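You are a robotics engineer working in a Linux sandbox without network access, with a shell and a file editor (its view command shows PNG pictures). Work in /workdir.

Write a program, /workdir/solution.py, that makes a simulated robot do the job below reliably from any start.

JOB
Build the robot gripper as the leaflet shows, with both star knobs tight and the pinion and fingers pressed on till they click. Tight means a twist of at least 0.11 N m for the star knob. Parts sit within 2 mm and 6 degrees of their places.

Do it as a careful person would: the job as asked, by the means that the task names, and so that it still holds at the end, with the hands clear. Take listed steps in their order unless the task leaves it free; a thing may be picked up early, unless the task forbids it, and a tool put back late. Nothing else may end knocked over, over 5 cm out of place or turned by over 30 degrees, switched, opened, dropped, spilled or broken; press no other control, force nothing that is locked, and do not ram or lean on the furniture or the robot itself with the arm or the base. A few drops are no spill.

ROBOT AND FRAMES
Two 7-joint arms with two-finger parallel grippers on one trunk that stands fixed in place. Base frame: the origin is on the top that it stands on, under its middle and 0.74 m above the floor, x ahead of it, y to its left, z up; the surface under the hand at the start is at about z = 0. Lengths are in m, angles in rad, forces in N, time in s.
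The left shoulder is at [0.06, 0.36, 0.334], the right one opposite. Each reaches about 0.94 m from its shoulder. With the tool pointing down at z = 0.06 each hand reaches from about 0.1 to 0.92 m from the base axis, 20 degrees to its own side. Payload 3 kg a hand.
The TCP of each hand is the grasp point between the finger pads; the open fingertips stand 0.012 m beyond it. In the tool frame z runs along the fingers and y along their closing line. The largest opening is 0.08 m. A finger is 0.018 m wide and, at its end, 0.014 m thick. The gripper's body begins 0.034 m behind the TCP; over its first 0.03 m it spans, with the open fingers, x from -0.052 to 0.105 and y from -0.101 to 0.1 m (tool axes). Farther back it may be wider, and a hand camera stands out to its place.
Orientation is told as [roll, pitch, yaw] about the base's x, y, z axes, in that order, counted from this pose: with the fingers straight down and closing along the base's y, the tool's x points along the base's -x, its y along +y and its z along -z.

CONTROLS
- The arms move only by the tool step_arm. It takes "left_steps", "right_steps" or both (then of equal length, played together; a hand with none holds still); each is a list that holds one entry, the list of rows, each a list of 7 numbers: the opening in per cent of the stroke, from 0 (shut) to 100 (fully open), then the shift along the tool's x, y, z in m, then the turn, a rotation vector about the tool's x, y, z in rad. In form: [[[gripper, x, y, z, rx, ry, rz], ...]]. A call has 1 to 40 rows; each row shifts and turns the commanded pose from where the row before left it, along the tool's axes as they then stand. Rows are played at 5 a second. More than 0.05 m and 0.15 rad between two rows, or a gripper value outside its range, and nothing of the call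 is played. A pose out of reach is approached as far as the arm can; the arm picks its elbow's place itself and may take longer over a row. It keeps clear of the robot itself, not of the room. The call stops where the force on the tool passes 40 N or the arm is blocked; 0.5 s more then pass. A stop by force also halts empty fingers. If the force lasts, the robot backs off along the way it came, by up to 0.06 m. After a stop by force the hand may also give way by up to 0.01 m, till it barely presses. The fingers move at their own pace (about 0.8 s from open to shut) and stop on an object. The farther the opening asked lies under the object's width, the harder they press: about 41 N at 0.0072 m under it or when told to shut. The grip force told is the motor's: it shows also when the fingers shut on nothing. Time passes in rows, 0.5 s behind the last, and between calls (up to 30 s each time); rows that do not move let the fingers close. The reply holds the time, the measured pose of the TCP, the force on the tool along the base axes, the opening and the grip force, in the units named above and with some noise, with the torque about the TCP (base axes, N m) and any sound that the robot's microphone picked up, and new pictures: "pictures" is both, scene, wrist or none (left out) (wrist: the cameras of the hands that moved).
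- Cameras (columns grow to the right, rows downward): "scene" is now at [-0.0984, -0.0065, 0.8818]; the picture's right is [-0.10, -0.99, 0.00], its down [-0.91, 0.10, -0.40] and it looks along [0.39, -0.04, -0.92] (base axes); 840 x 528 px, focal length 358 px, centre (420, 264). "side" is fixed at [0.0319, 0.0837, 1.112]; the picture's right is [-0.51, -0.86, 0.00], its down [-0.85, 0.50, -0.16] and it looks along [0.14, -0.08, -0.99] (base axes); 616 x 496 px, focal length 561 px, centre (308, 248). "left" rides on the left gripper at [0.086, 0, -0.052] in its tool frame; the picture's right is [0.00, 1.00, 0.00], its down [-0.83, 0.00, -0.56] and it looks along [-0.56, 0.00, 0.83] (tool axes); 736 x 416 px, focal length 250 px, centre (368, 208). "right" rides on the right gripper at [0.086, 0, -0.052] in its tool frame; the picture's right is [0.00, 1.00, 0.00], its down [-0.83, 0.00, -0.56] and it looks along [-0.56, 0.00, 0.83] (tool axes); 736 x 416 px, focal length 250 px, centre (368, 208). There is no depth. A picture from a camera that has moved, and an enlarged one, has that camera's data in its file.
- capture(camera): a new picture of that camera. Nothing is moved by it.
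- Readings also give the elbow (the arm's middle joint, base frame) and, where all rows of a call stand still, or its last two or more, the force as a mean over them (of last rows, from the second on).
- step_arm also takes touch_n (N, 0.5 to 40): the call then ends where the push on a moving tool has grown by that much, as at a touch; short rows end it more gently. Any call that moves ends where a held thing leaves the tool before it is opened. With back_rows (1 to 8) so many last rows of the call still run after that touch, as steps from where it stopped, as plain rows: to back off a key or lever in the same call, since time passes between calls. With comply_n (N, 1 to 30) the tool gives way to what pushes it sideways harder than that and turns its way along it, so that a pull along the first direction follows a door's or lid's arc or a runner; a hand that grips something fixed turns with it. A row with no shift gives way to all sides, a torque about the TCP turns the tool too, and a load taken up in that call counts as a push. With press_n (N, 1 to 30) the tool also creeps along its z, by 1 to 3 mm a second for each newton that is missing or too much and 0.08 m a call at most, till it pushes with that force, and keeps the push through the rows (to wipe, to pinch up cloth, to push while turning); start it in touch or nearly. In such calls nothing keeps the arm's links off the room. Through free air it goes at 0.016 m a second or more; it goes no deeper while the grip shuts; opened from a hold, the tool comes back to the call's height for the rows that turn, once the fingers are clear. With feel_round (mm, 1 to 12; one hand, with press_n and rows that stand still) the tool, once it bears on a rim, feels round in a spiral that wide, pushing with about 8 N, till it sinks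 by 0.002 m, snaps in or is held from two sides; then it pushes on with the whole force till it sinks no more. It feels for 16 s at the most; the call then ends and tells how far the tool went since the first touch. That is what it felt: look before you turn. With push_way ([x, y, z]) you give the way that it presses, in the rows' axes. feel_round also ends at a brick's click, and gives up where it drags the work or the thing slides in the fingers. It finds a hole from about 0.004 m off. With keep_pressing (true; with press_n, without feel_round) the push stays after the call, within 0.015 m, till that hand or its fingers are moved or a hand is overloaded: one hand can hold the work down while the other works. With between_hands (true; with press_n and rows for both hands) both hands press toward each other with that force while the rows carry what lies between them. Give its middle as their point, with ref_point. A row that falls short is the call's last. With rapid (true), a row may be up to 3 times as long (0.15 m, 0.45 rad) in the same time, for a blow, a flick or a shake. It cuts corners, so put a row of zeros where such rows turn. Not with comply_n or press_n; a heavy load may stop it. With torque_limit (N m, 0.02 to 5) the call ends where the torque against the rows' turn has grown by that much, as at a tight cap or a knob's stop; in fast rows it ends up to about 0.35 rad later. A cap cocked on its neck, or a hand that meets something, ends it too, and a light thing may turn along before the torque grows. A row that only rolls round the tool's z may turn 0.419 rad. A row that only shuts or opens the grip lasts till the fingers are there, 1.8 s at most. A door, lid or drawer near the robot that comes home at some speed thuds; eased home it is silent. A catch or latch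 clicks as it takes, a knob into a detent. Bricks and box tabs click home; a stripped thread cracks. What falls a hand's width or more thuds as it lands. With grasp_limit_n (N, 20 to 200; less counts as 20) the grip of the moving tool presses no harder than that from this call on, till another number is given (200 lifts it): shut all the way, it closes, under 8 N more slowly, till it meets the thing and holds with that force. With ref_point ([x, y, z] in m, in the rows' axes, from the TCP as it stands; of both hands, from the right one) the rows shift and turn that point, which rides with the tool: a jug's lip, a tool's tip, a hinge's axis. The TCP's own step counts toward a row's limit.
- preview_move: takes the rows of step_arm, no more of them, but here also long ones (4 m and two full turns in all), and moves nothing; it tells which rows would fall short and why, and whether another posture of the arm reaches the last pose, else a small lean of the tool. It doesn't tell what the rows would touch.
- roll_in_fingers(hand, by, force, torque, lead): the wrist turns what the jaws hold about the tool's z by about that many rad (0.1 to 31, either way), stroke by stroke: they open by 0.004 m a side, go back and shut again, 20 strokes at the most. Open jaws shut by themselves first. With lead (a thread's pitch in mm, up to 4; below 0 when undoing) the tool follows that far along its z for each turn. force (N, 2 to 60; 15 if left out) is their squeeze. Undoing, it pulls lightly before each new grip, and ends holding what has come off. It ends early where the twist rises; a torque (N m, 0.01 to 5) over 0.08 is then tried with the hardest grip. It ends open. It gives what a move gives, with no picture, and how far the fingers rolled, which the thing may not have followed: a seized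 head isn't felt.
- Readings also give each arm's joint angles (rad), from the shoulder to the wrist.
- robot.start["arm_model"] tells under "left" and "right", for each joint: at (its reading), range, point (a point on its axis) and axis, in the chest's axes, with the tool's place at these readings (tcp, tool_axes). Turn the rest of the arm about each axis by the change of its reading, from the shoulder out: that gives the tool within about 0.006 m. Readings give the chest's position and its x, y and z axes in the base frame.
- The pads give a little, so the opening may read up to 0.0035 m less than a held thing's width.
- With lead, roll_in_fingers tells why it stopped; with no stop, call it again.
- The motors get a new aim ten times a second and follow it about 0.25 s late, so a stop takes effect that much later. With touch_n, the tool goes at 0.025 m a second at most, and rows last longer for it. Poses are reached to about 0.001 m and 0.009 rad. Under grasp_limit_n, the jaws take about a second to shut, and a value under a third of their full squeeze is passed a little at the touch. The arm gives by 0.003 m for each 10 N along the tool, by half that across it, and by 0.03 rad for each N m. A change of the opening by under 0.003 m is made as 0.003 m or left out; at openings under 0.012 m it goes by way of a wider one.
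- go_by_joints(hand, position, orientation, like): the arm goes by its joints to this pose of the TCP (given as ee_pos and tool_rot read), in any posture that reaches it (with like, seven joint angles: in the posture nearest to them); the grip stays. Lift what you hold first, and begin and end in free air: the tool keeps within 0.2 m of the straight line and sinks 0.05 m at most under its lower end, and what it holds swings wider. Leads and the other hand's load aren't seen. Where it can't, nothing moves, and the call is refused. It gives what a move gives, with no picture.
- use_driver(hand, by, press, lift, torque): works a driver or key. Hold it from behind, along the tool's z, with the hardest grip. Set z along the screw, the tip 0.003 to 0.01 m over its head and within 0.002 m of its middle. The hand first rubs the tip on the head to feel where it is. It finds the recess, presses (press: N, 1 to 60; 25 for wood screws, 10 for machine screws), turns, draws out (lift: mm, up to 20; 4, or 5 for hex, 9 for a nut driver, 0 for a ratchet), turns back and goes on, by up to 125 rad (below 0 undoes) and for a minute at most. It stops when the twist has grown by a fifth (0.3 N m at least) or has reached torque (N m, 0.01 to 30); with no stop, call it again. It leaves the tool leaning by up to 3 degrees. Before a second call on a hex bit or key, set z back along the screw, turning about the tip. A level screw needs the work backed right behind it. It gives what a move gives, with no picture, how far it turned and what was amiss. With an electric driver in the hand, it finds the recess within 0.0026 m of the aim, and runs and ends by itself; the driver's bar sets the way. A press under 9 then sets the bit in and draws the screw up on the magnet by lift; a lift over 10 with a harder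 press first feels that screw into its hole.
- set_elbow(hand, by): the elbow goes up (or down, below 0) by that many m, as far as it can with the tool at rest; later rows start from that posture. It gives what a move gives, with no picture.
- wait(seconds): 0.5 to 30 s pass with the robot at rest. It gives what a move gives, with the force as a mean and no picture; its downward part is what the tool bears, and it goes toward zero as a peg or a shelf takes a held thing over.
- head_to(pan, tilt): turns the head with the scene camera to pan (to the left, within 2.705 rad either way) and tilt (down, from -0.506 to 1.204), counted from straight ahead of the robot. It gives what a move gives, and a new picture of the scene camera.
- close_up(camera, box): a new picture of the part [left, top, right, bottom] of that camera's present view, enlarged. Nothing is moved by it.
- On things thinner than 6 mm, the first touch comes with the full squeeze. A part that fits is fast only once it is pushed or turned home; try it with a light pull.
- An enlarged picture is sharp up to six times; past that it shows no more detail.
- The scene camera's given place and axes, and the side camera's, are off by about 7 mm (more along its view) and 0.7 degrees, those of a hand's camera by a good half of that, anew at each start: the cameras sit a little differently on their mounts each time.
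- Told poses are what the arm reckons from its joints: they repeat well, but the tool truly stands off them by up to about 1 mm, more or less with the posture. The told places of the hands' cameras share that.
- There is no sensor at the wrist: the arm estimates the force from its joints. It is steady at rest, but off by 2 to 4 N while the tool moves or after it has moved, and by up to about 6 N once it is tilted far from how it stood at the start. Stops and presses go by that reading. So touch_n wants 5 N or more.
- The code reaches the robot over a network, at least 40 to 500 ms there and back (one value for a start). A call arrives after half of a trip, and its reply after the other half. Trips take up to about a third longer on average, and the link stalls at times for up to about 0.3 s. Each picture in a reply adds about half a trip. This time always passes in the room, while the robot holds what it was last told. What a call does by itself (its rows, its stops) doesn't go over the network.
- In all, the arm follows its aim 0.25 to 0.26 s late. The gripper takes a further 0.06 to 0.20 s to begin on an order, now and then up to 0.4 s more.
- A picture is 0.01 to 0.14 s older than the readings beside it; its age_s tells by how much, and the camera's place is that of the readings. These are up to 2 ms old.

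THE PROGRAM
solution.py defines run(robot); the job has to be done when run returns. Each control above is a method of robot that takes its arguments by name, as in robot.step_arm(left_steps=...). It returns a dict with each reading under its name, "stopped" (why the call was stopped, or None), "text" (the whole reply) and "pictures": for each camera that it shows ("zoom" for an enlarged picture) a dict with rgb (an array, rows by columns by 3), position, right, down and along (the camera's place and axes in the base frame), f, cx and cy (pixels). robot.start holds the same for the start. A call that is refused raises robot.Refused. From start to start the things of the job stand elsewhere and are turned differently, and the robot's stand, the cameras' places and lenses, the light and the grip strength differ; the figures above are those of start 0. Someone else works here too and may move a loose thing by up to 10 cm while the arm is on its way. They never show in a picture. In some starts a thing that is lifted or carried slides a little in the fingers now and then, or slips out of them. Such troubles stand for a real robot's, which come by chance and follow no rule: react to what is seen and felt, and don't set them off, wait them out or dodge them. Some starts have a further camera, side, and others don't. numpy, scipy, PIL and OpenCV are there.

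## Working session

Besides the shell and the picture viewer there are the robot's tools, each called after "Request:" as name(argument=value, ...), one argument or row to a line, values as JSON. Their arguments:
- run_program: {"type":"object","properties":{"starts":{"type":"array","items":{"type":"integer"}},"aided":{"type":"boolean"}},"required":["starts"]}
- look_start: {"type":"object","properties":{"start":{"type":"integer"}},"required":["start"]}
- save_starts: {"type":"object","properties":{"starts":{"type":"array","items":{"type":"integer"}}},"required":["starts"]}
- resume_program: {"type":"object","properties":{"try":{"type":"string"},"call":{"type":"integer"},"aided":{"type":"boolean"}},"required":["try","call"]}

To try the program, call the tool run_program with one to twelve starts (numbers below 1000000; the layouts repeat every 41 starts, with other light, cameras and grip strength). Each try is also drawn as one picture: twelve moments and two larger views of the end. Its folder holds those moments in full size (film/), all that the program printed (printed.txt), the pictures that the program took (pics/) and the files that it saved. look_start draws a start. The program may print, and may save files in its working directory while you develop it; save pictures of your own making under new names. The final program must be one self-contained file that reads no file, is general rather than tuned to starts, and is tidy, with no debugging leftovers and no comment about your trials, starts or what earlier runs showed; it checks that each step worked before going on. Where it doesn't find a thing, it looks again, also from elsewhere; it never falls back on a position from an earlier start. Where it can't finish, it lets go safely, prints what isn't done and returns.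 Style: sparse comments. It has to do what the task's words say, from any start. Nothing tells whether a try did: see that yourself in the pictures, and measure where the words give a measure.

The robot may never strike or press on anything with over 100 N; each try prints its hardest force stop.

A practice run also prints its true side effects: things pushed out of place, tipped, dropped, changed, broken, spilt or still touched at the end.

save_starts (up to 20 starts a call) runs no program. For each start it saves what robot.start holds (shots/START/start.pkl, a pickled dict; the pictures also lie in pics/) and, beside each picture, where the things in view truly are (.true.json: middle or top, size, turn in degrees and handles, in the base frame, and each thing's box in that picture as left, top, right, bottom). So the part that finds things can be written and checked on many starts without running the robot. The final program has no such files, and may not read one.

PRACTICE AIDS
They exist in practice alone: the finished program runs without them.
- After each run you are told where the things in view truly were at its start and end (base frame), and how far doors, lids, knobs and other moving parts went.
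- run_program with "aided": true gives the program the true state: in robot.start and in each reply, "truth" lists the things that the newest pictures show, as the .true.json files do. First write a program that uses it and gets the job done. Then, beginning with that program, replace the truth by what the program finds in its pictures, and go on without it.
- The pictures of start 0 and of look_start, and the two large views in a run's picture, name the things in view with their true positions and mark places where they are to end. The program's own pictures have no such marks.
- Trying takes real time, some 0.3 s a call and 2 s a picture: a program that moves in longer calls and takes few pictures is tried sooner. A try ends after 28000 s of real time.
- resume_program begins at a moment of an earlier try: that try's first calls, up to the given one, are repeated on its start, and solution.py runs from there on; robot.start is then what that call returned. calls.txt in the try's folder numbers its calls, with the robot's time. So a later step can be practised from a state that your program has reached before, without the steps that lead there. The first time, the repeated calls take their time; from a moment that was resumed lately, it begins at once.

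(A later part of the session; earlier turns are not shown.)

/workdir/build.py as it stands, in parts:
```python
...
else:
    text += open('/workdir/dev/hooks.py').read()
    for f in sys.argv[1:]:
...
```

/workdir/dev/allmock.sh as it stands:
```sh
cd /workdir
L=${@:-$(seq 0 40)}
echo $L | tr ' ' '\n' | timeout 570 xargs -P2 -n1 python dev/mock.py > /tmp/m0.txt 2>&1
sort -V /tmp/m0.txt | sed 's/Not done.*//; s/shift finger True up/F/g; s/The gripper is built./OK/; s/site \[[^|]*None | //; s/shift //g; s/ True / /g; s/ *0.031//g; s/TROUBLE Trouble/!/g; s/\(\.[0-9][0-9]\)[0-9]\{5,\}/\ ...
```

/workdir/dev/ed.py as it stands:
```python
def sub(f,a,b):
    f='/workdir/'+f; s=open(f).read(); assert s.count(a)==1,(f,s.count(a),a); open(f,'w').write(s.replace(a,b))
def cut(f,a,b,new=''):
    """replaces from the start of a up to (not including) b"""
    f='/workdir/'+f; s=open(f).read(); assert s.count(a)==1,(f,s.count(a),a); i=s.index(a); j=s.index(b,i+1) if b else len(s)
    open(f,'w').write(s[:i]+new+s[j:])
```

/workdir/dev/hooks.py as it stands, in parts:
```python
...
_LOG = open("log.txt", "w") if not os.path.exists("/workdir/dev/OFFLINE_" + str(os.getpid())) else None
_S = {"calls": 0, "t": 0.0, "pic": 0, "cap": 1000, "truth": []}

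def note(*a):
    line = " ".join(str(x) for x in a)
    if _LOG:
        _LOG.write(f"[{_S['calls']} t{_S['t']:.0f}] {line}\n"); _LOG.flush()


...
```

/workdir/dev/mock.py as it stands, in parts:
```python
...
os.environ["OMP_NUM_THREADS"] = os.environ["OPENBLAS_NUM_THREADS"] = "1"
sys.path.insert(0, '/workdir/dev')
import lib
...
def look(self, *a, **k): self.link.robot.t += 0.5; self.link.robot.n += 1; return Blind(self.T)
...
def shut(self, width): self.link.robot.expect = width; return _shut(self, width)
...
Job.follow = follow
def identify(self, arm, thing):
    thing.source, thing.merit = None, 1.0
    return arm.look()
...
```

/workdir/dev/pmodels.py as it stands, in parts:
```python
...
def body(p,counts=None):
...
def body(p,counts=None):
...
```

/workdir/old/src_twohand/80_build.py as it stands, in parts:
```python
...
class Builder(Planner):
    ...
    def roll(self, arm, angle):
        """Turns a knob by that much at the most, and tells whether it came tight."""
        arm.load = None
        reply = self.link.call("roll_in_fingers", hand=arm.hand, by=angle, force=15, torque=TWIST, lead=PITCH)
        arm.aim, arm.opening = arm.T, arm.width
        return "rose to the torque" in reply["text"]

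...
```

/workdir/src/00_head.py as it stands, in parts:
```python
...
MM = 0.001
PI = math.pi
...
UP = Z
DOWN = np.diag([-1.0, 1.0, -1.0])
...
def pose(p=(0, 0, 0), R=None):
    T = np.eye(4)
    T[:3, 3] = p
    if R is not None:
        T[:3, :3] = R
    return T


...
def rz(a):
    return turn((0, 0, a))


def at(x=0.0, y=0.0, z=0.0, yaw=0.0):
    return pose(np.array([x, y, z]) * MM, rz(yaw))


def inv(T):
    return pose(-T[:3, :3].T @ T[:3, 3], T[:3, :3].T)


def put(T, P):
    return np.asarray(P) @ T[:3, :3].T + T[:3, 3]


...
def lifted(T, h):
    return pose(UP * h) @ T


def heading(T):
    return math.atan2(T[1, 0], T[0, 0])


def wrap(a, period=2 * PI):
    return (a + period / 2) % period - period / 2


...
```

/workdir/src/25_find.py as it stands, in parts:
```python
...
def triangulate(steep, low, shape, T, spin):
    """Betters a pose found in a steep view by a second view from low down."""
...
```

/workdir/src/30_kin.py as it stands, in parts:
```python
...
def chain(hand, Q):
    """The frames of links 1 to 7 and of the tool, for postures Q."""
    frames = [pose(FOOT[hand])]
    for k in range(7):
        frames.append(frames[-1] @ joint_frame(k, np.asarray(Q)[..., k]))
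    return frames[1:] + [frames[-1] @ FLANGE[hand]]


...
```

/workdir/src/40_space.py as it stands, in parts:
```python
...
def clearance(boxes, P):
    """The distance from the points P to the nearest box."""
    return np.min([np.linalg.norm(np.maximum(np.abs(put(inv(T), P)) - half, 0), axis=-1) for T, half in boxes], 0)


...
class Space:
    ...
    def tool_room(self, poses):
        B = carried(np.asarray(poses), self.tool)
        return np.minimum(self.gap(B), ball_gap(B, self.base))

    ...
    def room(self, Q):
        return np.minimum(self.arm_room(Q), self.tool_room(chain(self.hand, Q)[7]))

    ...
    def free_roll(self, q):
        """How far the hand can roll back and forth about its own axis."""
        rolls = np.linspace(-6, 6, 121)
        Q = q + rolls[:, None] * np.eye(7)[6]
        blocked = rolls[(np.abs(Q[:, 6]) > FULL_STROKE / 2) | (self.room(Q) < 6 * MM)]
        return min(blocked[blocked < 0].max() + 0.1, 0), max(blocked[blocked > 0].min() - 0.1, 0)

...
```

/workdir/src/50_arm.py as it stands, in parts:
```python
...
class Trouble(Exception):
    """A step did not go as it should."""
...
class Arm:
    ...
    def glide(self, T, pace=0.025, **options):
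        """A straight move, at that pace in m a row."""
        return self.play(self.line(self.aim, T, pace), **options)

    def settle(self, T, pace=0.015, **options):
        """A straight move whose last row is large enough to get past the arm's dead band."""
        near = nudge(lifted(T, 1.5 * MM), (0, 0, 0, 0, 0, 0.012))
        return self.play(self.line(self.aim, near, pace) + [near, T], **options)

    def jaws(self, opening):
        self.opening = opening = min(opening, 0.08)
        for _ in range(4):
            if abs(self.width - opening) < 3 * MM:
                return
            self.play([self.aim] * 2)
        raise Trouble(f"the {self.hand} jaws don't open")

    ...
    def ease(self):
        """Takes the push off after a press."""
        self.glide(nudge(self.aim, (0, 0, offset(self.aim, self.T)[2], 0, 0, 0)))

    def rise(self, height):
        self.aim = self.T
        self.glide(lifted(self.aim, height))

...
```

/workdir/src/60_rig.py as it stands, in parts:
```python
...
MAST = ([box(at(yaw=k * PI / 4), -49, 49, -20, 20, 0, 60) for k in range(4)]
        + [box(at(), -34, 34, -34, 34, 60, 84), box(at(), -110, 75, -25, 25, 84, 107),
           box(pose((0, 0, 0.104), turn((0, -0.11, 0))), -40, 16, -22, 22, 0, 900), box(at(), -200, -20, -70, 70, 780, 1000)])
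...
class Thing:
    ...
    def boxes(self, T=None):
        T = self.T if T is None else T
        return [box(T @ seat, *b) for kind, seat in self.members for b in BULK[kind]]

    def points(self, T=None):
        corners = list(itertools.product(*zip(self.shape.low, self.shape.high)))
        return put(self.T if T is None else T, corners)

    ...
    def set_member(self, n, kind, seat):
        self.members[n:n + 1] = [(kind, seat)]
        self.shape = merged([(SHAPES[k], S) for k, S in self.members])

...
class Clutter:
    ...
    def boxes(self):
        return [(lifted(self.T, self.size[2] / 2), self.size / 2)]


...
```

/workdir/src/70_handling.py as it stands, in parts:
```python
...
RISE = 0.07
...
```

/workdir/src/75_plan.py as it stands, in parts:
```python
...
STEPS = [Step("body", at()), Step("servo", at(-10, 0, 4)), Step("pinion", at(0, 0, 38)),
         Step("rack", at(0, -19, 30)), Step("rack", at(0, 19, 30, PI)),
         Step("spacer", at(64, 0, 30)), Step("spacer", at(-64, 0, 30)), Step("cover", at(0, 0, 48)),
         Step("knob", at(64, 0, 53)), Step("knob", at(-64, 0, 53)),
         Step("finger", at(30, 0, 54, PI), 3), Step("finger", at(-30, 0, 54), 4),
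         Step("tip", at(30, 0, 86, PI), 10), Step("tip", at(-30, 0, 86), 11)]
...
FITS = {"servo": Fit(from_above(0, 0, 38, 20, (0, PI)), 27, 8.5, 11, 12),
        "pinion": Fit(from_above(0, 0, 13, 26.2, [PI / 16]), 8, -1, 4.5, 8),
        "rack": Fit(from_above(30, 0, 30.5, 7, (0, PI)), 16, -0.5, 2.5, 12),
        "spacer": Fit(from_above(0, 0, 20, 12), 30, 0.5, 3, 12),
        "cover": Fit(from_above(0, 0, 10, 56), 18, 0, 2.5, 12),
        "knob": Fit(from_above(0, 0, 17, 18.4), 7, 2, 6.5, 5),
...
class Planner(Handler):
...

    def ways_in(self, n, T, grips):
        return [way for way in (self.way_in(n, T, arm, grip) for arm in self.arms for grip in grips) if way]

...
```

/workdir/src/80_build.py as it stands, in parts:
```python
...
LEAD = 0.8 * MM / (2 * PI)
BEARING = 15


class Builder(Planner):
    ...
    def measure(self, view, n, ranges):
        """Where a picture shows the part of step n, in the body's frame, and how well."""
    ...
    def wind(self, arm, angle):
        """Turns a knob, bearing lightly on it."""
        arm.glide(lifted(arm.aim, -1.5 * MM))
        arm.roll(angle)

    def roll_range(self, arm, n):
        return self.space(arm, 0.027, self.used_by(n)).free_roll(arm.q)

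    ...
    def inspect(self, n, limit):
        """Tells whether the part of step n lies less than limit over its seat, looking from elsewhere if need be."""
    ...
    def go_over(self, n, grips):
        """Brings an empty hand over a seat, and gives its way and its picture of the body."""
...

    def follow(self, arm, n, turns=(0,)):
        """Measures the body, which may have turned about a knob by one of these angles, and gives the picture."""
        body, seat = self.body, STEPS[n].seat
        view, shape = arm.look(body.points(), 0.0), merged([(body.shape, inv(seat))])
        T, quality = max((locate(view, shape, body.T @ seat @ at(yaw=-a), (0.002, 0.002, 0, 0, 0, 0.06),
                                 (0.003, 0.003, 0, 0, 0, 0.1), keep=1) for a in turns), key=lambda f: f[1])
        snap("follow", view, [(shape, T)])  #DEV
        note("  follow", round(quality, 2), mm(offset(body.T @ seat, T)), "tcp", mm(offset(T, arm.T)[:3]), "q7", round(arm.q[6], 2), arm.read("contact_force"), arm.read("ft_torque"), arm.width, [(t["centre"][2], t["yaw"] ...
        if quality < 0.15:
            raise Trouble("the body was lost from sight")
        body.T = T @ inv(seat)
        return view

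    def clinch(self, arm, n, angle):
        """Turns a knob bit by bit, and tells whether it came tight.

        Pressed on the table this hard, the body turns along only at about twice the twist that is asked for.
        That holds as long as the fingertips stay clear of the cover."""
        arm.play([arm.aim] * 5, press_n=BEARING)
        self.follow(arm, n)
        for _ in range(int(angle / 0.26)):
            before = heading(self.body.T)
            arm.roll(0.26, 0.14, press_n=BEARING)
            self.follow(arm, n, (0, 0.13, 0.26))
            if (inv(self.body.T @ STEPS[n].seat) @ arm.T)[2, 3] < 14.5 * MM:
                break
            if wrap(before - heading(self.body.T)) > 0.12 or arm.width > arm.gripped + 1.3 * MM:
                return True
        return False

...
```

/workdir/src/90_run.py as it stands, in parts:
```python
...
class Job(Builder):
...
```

```bash
cd /workdir && cat > /tmp/e.py <<'EOF'
import sys; sys.path.insert(0,'/workdir/dev')
from ed import *
cut('src/80_build.py', '    def clinch(self, arm, n, angle):', None, '''    def advance(self, arm, n, angle):
        """Measures the body and a knob after the hand has turned by that angle, and gives how far it was screwed on."""
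        view, before = self.follow(arm, n, {0, angle / 2, angle}), self.body.members[n][1]
        self.body.members[n] = "knob", before @ at(yaw=-angle / 2)
        self.body.set_member(n, "knob", self.measure(view, n, (0, 0, 0.001, 0, 0, 0.25))[0])
        return wrap(heading(before) - heading(self.body.members[n][1]))

    def clinch(self, arm, n, span, stalls):
        """Turns a knob bit by bit, bearing harder on it once it has stalled, and counts the stalls in a row.

        It stalls where the jaws slip round it or the body turns along. With the body pressed hard on the table
        and the fingertips clear of the cover, either takes about twice the twist that is asked for."""
        self.advance(arm, n, 0)
        while span > 0.3 and stalls < STALLS:
            force, angle, pace = (21, 0.18, 0.05) if stalls else (12, 0.3, 0.16)
            arm.roll(angle, pace, press_n=force)
            stalled, span = self.advance(arm, n, angle) < 0.4 * angle, span - angle
            if (inv(self.body.T @ STEPS[n].seat) @ arm.T)[2, 3] < 14 * MM:
                break
            stalls = stalls + 1 if stalled else min(stalls, 1)
        arm.ease()
        return stalls

    def regrip(self, arm, n, axis):
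        """Takes a new grip on the knob under the hand, and gives its height over its seat and how far it can be turned."""
        body, arm.aim = self.body, arm.T
        body.set_member(n, "knob", self.measure(self.follow(arm, n), n, (0, 0, 0.003, 0, 0, PI / 6))[0])
        height = body.members[n][1][2, 3] - STEPS[n].seat[2, 3]
        back, forth = self.roll_range(arm, n)
        back += (heading(arm.aim) - heading(body.T @ body.members[n][1]) - back) % (PI / 3)
        if forth - back < 0.8:
            raise Trouble("there is no room to turn the knob")
        arm.roll(back)
        goal = pose(axis + UP * (max(height, 0) + 18 * MM), rz(heading(arm.aim) + PI) @ DOWN)
        if arm.settle(goal, 0.005, touch_n=15)["stopped"] or not arm.shut(0.02):
            raise Trouble("the jaws don't get round the knob")
        return height, forth - back

    def tighten(self, n):
        body, (way, steep) = self.body, self.go_over(n, FITS["knob"].grips)
        arm, ceiling, stalls = way.arm, 8 * MM, 0
        if arm.glide(lifted(body.T @ way.seat @ way.grip.T, 18 * MM), 0.005, touch_n=12)["stopped"]:
            raise Trouble("something is in the way over the knob")
        body.T, _ = triangulate(steep, arm.look(body.points(), 0.0), body.shape, body.T, body.spin)
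        axis = (body.T @ way.seat)[:3, 3]
        for _ in range(40):
            height, span = self.regrip(arm, n, axis)
            height = min(height, ceiling)
            free = min((height - 1.1 * MM) / LEAD, span)
            if free > 1:
                self.wind(arm, free)
                ceiling = height - free * LEAD + 0.3 * MM
            else:
                ceiling, stalls = height, self.clinch(arm, n, span, min(stalls, 1))
            arm.jaws(0.027)
            arm.glide(pose(axis + UP * 35 * MM, arm.aim[:3, :3]))
            if stalls == STALLS:
                break
        arm.rise(RISE - 0.015)
        if stalls < STALLS or not self.inspect(n, 1.5 * MM):
            raise Trouble("the knob doesn't come down tight on the cover")
''')
sub('src/80_build.py', 'BEARING = 15\n', 'STALLS = 3\n')
sub('src/40_space.py', "(self.room(Q) < 6 * MM)]", "(self.tool_room(chain(self.hand, Q)[7]) < 6 * MM)]")
sub('src/75_plan.py', '''    def ways_in(self, n, T, grips):
        return [way''', '''    def can_swing(self, n, T):
        """Whether a body at T is free to turn along with a knob that comes tight."""
        seat = STEPS[n].seat
        rim = np.array(list(itertools.product(np.linspace(-74, 74, 15), (-28, 28), (5, 50)))) * MM
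        swept = np.vstack([put(T @ seat @ at(yaw=-a) @ inv(seat), rim) for a in np.linspace(0.1, 0.7, 7)])
        return clearance(MAST + [b for t in self.bulky + self.clutter for b in t.boxes()], swept).min() > 3 * MM

    def ways_in(self, n, T, grips):
        if STEPS[n].kind == "knob" and not self.can_swing(n, T):
            return []
        return [way''')
cut('dev/mock.py', "def follow(self, arm, n, turns=(0,)):", "def identify", '''Job.follow = lambda self, arm, n, turns=(0,): arm.look()
def advance(self, arm, n, angle):
    arm.look(); self.inc = getattr(self, 'inc', 0) + (angle > 0)
    if self.inc < 30 or not angle: return angle
    self.body.T = self.body.T @ STEPS[n].seat @ at(yaw=-0.15) @ inv(STEPS[n].seat)
    return 0
Job.advance = advance
_tighten = Job.tighten
def tighten(self, n): self.inc = 0; _tighten(self, n)
Job.tighten = tighten
''')
EOF
python /tmp/e.py && cat > dev/x8.py <<'EOF'
_S["cap"] = 3000
_tasks = resumed
def resumed(job, tasks): return _tasks(job, tasks)[:3]
EOF
python - <<'EOF'
import sys; sys.path.insert(0,'/workdir/dev')
from ed import *
sub('src/80_build.py', '''        return wrap(heading(before) - heading(self.body.members[n][1]))
''', '''        note("  advance", angle, round(wrap(heading(before) - heading(self.body.members[n][1])), 3))  #DEV
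        return wrap(heading(before) - heading(self.body.members[n][1]))
''')
sub('dev/hooks.py', '"cap": 1000', '"cap": 1600')
EOF
python build.py; python dev/mock.py 9; python dev/resume.py runs/024_start9/c0205_knob.state dev/x8.py
```

```text
2251 lines
L9 calls 533 t 776 short 2 cpu 17 | site [0.243 0.012 0.031] -1.38 1.2346151611313498 | shift finger True up [ 0.34 -0.09] 5s | shift finger True up [ 0.24 -0.19] 4s | The gripper is built.
2265 lines
resume at call 205
```

```bash
cd /workdir && sed -i 's/timeout 570/timeout 1500/' dev/allmock.sh && (nohup bash dev/allmock.sh > /tmp/allmock.txt 2>&1 &) ; sleep 1; echo started
```

```text
started
```

Request:
resume_program(
  try="024_start9",
  call=205,
  aided=true,
)

```text
start 9: the program ran to its end; ended at 1309 s after 606 calls; force stops 0; side effects: none; picture: runs/028_start9/film.png
truly, at the start (base frame, m): gripper body middle [0.243, 0.012, 0.03], turned -79.0 degrees; servo middle [0.229, -0.132, 0.021], turned -112.0 degrees; slotted cover middle [0.375, -0.235, 0.015], turned -90.0 degrees; toothed rack middle [0.355, 0.159, 0.018], turned -17.0 degrees; spacer middle [0.373, -0.138, 0.009], turned 131.0 degrees; finger tip middle [0.431, 0.013, 0.014], turned -82.0 degrees; toothed rack middle [0.357, 0.028, 0.018], turned 163.0 degrees; spacer middle [0.167, -0.04, 0.009], turned 55.0 degrees; finger tip middle [0.127, -0.135, 0.014], turned -105.0 degrees; pinion middle [0.11, 0.116, 0.004], turned -64.0 degrees; star knob middle [0.272, 0.214, 0.007], turned -11.0 degrees; gripper finger middle [0.35, -0.086, 0.007], turned -66.0 degrees; star knob middle [0.285, -0.096, 0.007], turned -100.0 degrees; gripper finger middle [0.226, -0.246, 0.007], turned 24.0 degrees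; leaflet middle [0.577, -0.082, 0.133], turned -89.0 degrees; thumb nut middle [0.25, 0.46, 0.007], turned -90.0 degrees
truly, at the end (base frame, m): gripper body middle [0.259, 0.012, 0.03], turned -100.0 degrees; servo middle [0.261, 0.021, 0.025], turned -100.0 degrees; slotted cover middle [0.259, 0.012, 0.05], turned -101.0 degrees; toothed rack middle [0.242, 0.014, 0.048], turned -101.0 degrees; spacer middle [0.247, -0.051, 0.039], turned 152.0 degrees; finger tip middle [0.431, 0.013, 0.014], turned -82.0 degrees; toothed rack middle [0.276, 0.01, 0.048], turned 80.0 degrees; finger tip middle [0.127, -0.135, 0.014], turned -105.0 degrees; star knob middle [0.27, 0.075, 0.059], turned -134.0 degrees; gripper finger middle [0.35, -0.086, 0.007], turned -66.0 degrees; star knob middle [0.247, -0.051, 0.059], turned -115.0 degrees; gripper finger middle [0.226, -0.246, 0.007], turned 24.0 degrees; carton of orange filament middle [0.41, -0.526, 0.105], turned -85.0 degrees; carton of grey filament middle [0.41, -0.52, 0.035], turned -92.0 degrees; gearbox cover middle [0.35, 0.575, 0.012], turned -85.0 degrees; thumb nut middle [0.25, 0.52, 0.007], turned -90.0 degrees
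[568] TROUBLE Lost("the knob isn't where it was") 
[568] search knob [0.267 0.215 0.   ]
[584] TROUBLE Lost('the knob slipped out of the right hand') 
[585] search knob [0.299 0.32  0.   ]
The gripper is built.
```

```bash
cd /workdir; cat /tmp/allmock.txt; grep -n "follow\|## \|advance\|TROUBLE" runs/028_start9/log.txt | sed 's/ 0\.  */ 0 /g; s/  */ /g' | awk '/advance/{printf "%s/%s ", $(NF-1), $NF; next} {if ($0 ~ /##|TROUBLE/) print "\n" $0}' | cut -c1-2500
```

```text
L0 calls 608 t 902 short 0 cpu 35 | site [ 0.396 -0.115] -2.02 0.72 | rack [0.2 0.08] 2s | body [0.36 0.02] 3s | knob [ 0.28 -0.18] 3s | finger [ 0.35 -0.17] 5s | finger [0.41 0.19] 4s | F [ 0.24 -0.17] 5s | F [0.42 0.23] 6s | OK
L1 calls 573 t 853 short 0 cpu 26 | body [0.34 0. ] 6s | site [0.34 0.] 2.09 0.60 | servo [0.44 0.16] 2s | F [ 0.24 -0.21] 5s | F [ 0.28 -0.21] 4s | tip [ 0.4 -0.2] 2s | OK
L2 calls 70 t 122 short 0 cpu 12 | body [ 0.3 -0.02] 8s | site [ 0.3 -0.02] 2.62 0.68 | pinion False [ 0.15 -0.27] 0s | !('no hand gets to the pinion') | STOP
L3 calls 576 t 843 short 0 cpu 24 | site [0.308 0.126] -1.1 1.20 | servo [0.42 0.28] 2s | knob [ 0.3 -0.06] 2s | F [ 0.32 -0.07] 4s | finger [ 0.22 -0.08] 3s | F [ 0.25 -0.06] 4s | tip [ 0.3 -0.06] 2s | OK
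L4 calls 565 t 826 short 0 cpu 22 | body [0.26 0. ] 4s | site [0.26 0.] -1.57 0.76 | rack [0.4 0.18] 2s | F [0.41 0.18] 4s | finger [ 0.3 -0.14] 3s | F [0.4 0.19] 4s | OK
L5 calls 545 t 790 short 0 cpu 17 | site [0.392 0.094] 0.17 1.01 | rack [0.38 0.34] 2s | F [0.34 0.31] 5s | F [ 0.27 -0.06] 5s | OK
L6 calls 172 t 280 short 0 cpu 11 | body [ 0.28 -0.08] 3s | site [ 0.28 -0.08] 2.62 0.92 | cover False [ 0.38 -0.32] 0s | knob [0.34 0.06] 2s | !('no hand gets to the cover') | STOP
L7 calls 25 t 48 short 0 cpu 37 | !("the left hand can't get over the body") | STOP
L8 calls 548 t 791 short 0 cpu 17 | site [0.286 0.038] 0.19 0.85 | F [ 0.31 -0.16] 4s | finger [ 0.28 -0.14] 3s | F [ 0.2 -0.11] 5s | OK
L9 calls 533 t 776 short 2 cpu 14 | site [0.243 0.012] -1.38 1.23 | F [ 0.34 -0.09] 4s | F [ 0.24 -0.19] 3s | OK
L10 calls 566 t 838 short 0 cpu 24 | site [ 0.36 -0.068] 2.08 1.08 | knob [0.32 0.12] 3s | finger [0.19 0.03] 4s | F [0.3 0.15] 5s | F [0.24 0.17] 5s | OK
L11 calls 596 t 878 short 0 cpu 29 | body [0.36 0.06] 5s | site [0.36 0.06] -2.09 0.70 | servo [0.2 0.12] 2s | spacer [0.24 0.16] 3s | finger [ 0.26 -0.1 ] 5s | F [ 0.3 -0.23] 4s | F [ 0.25 -0.08] 4s | OK
L12 calls 556 t 808 short 0 cpu 27 | site [ 0.246 -0.062] -2.86 0.98 | finger [0.38 0.06] 4s | finger [ 0.3 -0.28] 6s | F [0.39 0.12] 6s | F [ 0.28 -0.25] 4s | OK
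L13 calls 599 t 899 short 0 cpu 30 | body [0.36 0.16] 4s | site [0.36 0.16] -1.05 0.64 | rack [ 0.34 -0.02] 2s | knob [ 0.22 -0.08] 2s | F [ 0.24 -0.07] 4s | finger [ 0.23 -0.03] 5s | F [ 0.22 -0.07] 6s | OK
L14 calls 607 t 910 short 0 cpu 27 | body [0.28 0.02] 6s | site [0.28 0.02] 2.09 1.19 | rack [0.38 0.2 ] 3s | finger [0.35 0.17] 3s | F [ 0.2 -0.19] 3s | F [0.38 0.27] 4s | tip [ 0.38 -0.08] 2s | OK
L15 calls 610 t 919 short 0 cpu 23 | body [ 0.2 -0.12] 3s | site [ 0.2 -0.12] -1.57 1.07 | servo [0.36 0.24] 2s | rack [0.36 0.16] 2s | finger [ 0.35 -0.33] 3s | F [0.34 0.15] 4s | F [ 0.31 -0.34] 4s | OK
L16 calls 573 t 848 short 0 cpu 37 | site [ 0.32 -0.05] -1.57 0.69 | knob [ 0.32 -0.32] 2s | finger [ 0.27 -0.21] 6s | finger [0.34 0.14] 4s | finger [ 0.26 -0.22] 6s | F [0.35 0.16] 5s | F [0.35 0.16] 6s | tip False [0.4 0. ] 0s | !('there is no way to bring the body to a better place') | STOP
L17 calls 615 t 919 short 0 cpu 35 | body [0.32 0.02] 6s | site [0.32 0.02] 1.05 0.54 | servo [0.42 0.2 ] 2s | finger [ 0.35 -0.15] 3s | finger [ 0.23 -0.17] 5s | F [0.4 0.19] 5s | F [ 0.2 -0.15] 5s | tip [ 0.36 -0.14] 3s | OK
L18 calls 588 t 879 short 0 cpu 25 | site [0.267 0.053] 0.02 1.21 | servo [0.38 0.32] 1s | finger [0.39 0.19] 4s | finger [ 0.31 -0.13] 4s | F [0.37 0.1 ] 4s | F [0.33 0.26] 6s | OK
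L19 calls 596 t 895 short 0 cpu 32 | site [0.409 0.183] -2.23 0.94 | rack [ 0.32 -0.18] 3s | body [ 0.3 -0.08] 3s | finger [ 0.38 -0.2 ] 3s | finger [0.38 0.12] 4s | F [ 0.4 -0.17] 5s | F [0.39 0.12] 5s | OK
L20 calls 602 t 900 short 0 cpu 29 | body [ 0.2 -0.08] 4s | site [ 0.2 -0.08] 1.57 1.45 | spacer [0.28 0.12] 3s | knob [ 0.28 -0.2 ] 2s | finger [0.32 0.1 ] 4s | F [ 0.3 -0.21] 5s | F [0.35 0.2 ] 4s | OK
L21 calls 585 t 879 short 0 cpu 31 | body [ 0.2 -0.12] 5s | site [ 0.2 -0.12] 1.57 1.06 | body [ 0.2 -0.04] 3s | F [0.39 0.08] 6s | F [0.39 0.08] 5s | tip [0.38 0.08] 2s | tip [0.42 0. ] 2s | OK
L22 calls 601 t 863 short 1 cpu 33 | body [0.4 0.2] 10s | site [0.4 0.2] -1.57 0.92 | servo [ 0.2 -0.06] 3s | knob [ 0.2 -0.1] 2s | F [0.27 0.02] 5s | F [0.33 0. ] 6s | OK
L23 calls 580 t 856 short 0 cpu 29 | site [ 0.313 -0.098] -0.17 1.03 | rack [0.3 0.12] 3s | knob [0.42 0.04] 2s | finger [0.35 0.11] 3s | finger [0.24 0.2 ] 5s | F [0.37 0.1 ] 5s | F [0.24 0.13] 6s | OK
L24 calls 182 t 309 short 0 cpu 14 | body [0.2 0.12] 5s | site [0.2 0.12] -1.57 1.10 | cover False [ 0.43 -0.12] 0s | tip [0.36 0.02] 2s | !('no hand gets to the cover') | STOP
L25 calls 566 t 833 short 0 cpu 18 | site [ 0.403 -0.102] -0.09 1.66 | knob False [ 0.38 -0.03] 0s | body [0.3 0. ] 2s | F [ 0.3 -0.19] 4s | F [ 0.3 -0.21] 6s | OK
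L26 calls 142 t 240 short 0 cpu 9 | missing ['spacer'] | body [0.34 0.06] 5s | site [0.34 0.06] 1.57 0.77 | ABORT search spacer
L27 calls 572 t 844 short 1 cpu 25 | body [0.2 0.1] 6s | site [0.2 0.1] -1.57 0.91 | knob [ 0.24 -0.16] 2s | F [ 0.42 -0.25] 4s | F [ 0.28 -0.03] 5s | OK
L28 calls 634 t 962 short 2 cpu 32 | site [0.304 0.157] 1.27 1.12 | servo [0.46 0.3 ] 2s | rack [0.46 0.3 ] 2s | finger [ 0.26 -0.34] 4s | finger [ 0.27 -0.01] 4s | F [ 0.36 -0.39] 3s | F [ 0.29 -0.04] 4s | tip [ 0.24 -0.1 ] 2s | OK
L29 calls 577 t 874 short 0 cpu 24 | site [0.287 0.095] -0.99 1.20 | spacer [ 0.42 -0.04] 2s | F [ 0.25 -0.1 ] 5s | finger [ 0.28 -0.1 ] 3s | F [ 0.39 -0.08] 5s | OK
L30 calls 331 t 494 short 0 cpu 17 | site [ 0.335 -0.086] -1.57 0.83 | knob False [ 0.14 -0.26] 0s | tip [0.3 0.1] 2s | tip [ 0.32 -0.26] 2s | finger [0.19 0.07] 2s | knob False [ 0.14 -0.26] 0s | !('no hand gets to the knob') | STOP
L31 calls 541 t 777 short 0 cpu 19 | site [ 0.373 -0.03] 2.69 0.60 | rack [0.2 0.1] 2s | F [0.32 0.17] 4s | F [0.21 0.06] 5s | OK
L32 calls 576 t 856 short 0 cpu 25 | site [0.363 0.178] 0.89 0.99 | rack [0.28 0. ] 2s | rack [0.46 0.38] 2s | finger [ 0.36 -0.02] 3s | F [ 0.3 -0.15] 5s | F [0.31 0. ] 5s | OK
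L33 calls 580 t 863 short 0 cpu 32 | body [ 0.34 -0.18] 6s | site [ 0.34 -0.18] 1.57 0.95 | rack [0.3 0.18] 3s | cover [0.32 0.18] 3s | body [0.38 0.1 ] 3s | F [ 0.22 -0.05] 6s | F [ 0.25 -0.04] 5s | OK
L34 calls 577 t 864 short 0 cpu 29 | site [ 0.302 -0.005] -3.0 0.41 | pinion [0.4 0.24] 2s | rack [0.34 0.18] 2s | finger [ 0.21 -0.17] 4s | F [0.28 0.21] 5s | F [ 0.2 -0.13] 5s | tip [0.4 0.12] 2s | OK
L35 calls 509 t 718 short 37 cpu 32 | body [0.24 0.02] 6s | site [0.24 0.02] 0.52 0.76 | F [0.37 0.12] 5s | F [0.41 0.1 ] 6s | !('the left arm finds no free way') | STOP
L36 calls 578 t 860 short 0 cpu 26 | site [0.275 0.218] -1.55 1.90 | rack [0.42 0.36] 3s | F [ 0.24 -0.03] 5s | finger [ 0.31 -0.15] 4s | tip [0.28 0. ] 2s | OK
L37 calls 607 t 914 short 0 cpu 34 | site [ 0.277 -0.094] -1.83 0.95 | rack [0.34 0.3 ] 3s | body [0.32 0.04] 3s | knob [ 0.28 -0.22] 2s | finger [0.19 0.19] 5s | F [ 0.22 -0.19] 6s | F [0.28 0.23] 6s | tip [ 0.2 -0.1] 2s | OK
L38 calls 545 t 798 short 34 cpu 32 | body [0.24 0.06] 5s | site [0.24 0.06] 1.05 0.85 | rack [0.44 0.16] 2s | cover [0.42 0.2 ] 1s | F [ 0.23 -0.14] 4s | F [ 0.23 -0.16] 5s | !('the left arm finds no free way') | STOP
L39 calls 576 t 844 short 0 cpu 21 | site [ 0.312 -0.108] 1.47 0.91 | F [0.28 0.05] 5s | finger [0.29 0.09] 3s | F [0.38 0.11] 5s | tip [0.46 0. ] 2s | OK
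L40 calls 485 t 691 short 0 cpu 16 | site [ 0.192 -0.142] -0.21 1.42 | finger False [ 0.15 -0.25] 0s | finger [ 0.29 -0.35] 2s | F [0.31 0.1 ] 4s | !('there is no way to bring the body to a better place') | finger False [ 0.15 -0.25] 0s | STOP

1:[207 t0] ## tightening a knob
0/0.004 0.3/0.182 0.3/0.42 0.3/0.322 0.3/0.143 0.3/0.438 0.3/0.292 0.3/0.283 0.3/0.349 0.3/0.266 0.3/0.324 0.3/0.335 0.3/0.267 0.3/0.328 0.3/0.278 0.3/0.322 0.3/0.279 0.3/0.31 0/0.006 0.3/0.269 0.3/0.252 0.3/0.402 0.3/0.183 0.3/0.347 0.3/0.331 0.3/0.287 0.3/0.334 0.3/0.235 0.3/0.083 0.18/0.131 0.18/0.38 0.18/0.184 0/-0.026 0.18/0.078 0.18/0.2 0.18/0.172 0/-0.034 0.18/0.169 0.18/0.249 0.18/0.154 0/0.02 0.18/0.016 0.18/0.307 0.18/0.199 0.18/0.12 0/0.003 0.18/0.089 0.18/0.193 0.18/0.157 0.18/0.226 0/-0.036 0.18/0.111 0.18/0.174 0.18/0.185 0/0.008 0.18/0.08 0.18/0.171 0.18/0.146 0/0.063 0.18/0.017 0.18/0.139 0/0.076 0.18/0.149 0.18/0.17 0/0.014 0.18/0.093 0.18/0.131 0/0.043 0.18/0.089 0.18/0.04 0/0.021 0.18/0.062 0.18/-0.026 0/0.074 0.18/0.024 0.18/-0.007 0/-0.011 0.18/-0.051 0.18/0.08 0/0.009 0.18/-0.01 0.18/0.12 0/-0.005 0.18/-0.003 0.18/-0.061 0/-0.013 0.18/0.026 0.18/0.086 0/0.013 0.18/-0.023 0.18/0.101 0/0.03 0.18/0.118 0.18/0.083 0.18/-0.01 0.18/0.089 0.18/0.008 0.18/-0.001 
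579:[562 t881] ## fitting a knob

586:[568 t894] TROUBLE Lost("the knob isn't where it was") 

602:[584 t922] TROUBLE Lost('the knob slipped out of the right hand') 

655:[630 t1017] ## tightening a knob
0/-0.017 0.3/0.285 0.3/0.317 0.3/0.352 0.3/0.063 0.18/0.399 0.18/0.155 0.18/0.213 0.18/0.199 0.18/0.109 0.18/0.283 0.18/0.187 0.18/0.243 0.18/0.058 0.18/0.211 0.18/0.128 0.18/0.193 0.18/0.374 0.18/0.068 0.18/0.186 0.18/0.13 0.18/0.179 0.18/0.219 0.18/0.145 0.18/0.19 0.18/0.175 0/-0.034 0.18/0.114 0.18/0.155 0.18/0.165 0.18/0.141 0.18/0.203 0.18/0.205 0.18/0.187 0.18/0.158 0.18/0.183 0.18/0.157 0.18/0.183 0.18/0.176 0.18/0.255 0.18/0.107 0.18/0.287 0/-0.027 0.18/0.128 0.18/0.11 0.18/0.099 0.18/0.235 0.18/0.167 0.18/0.245 0.18/0.186 0/0.03 0.18/0.016 0.18/0.002 
```

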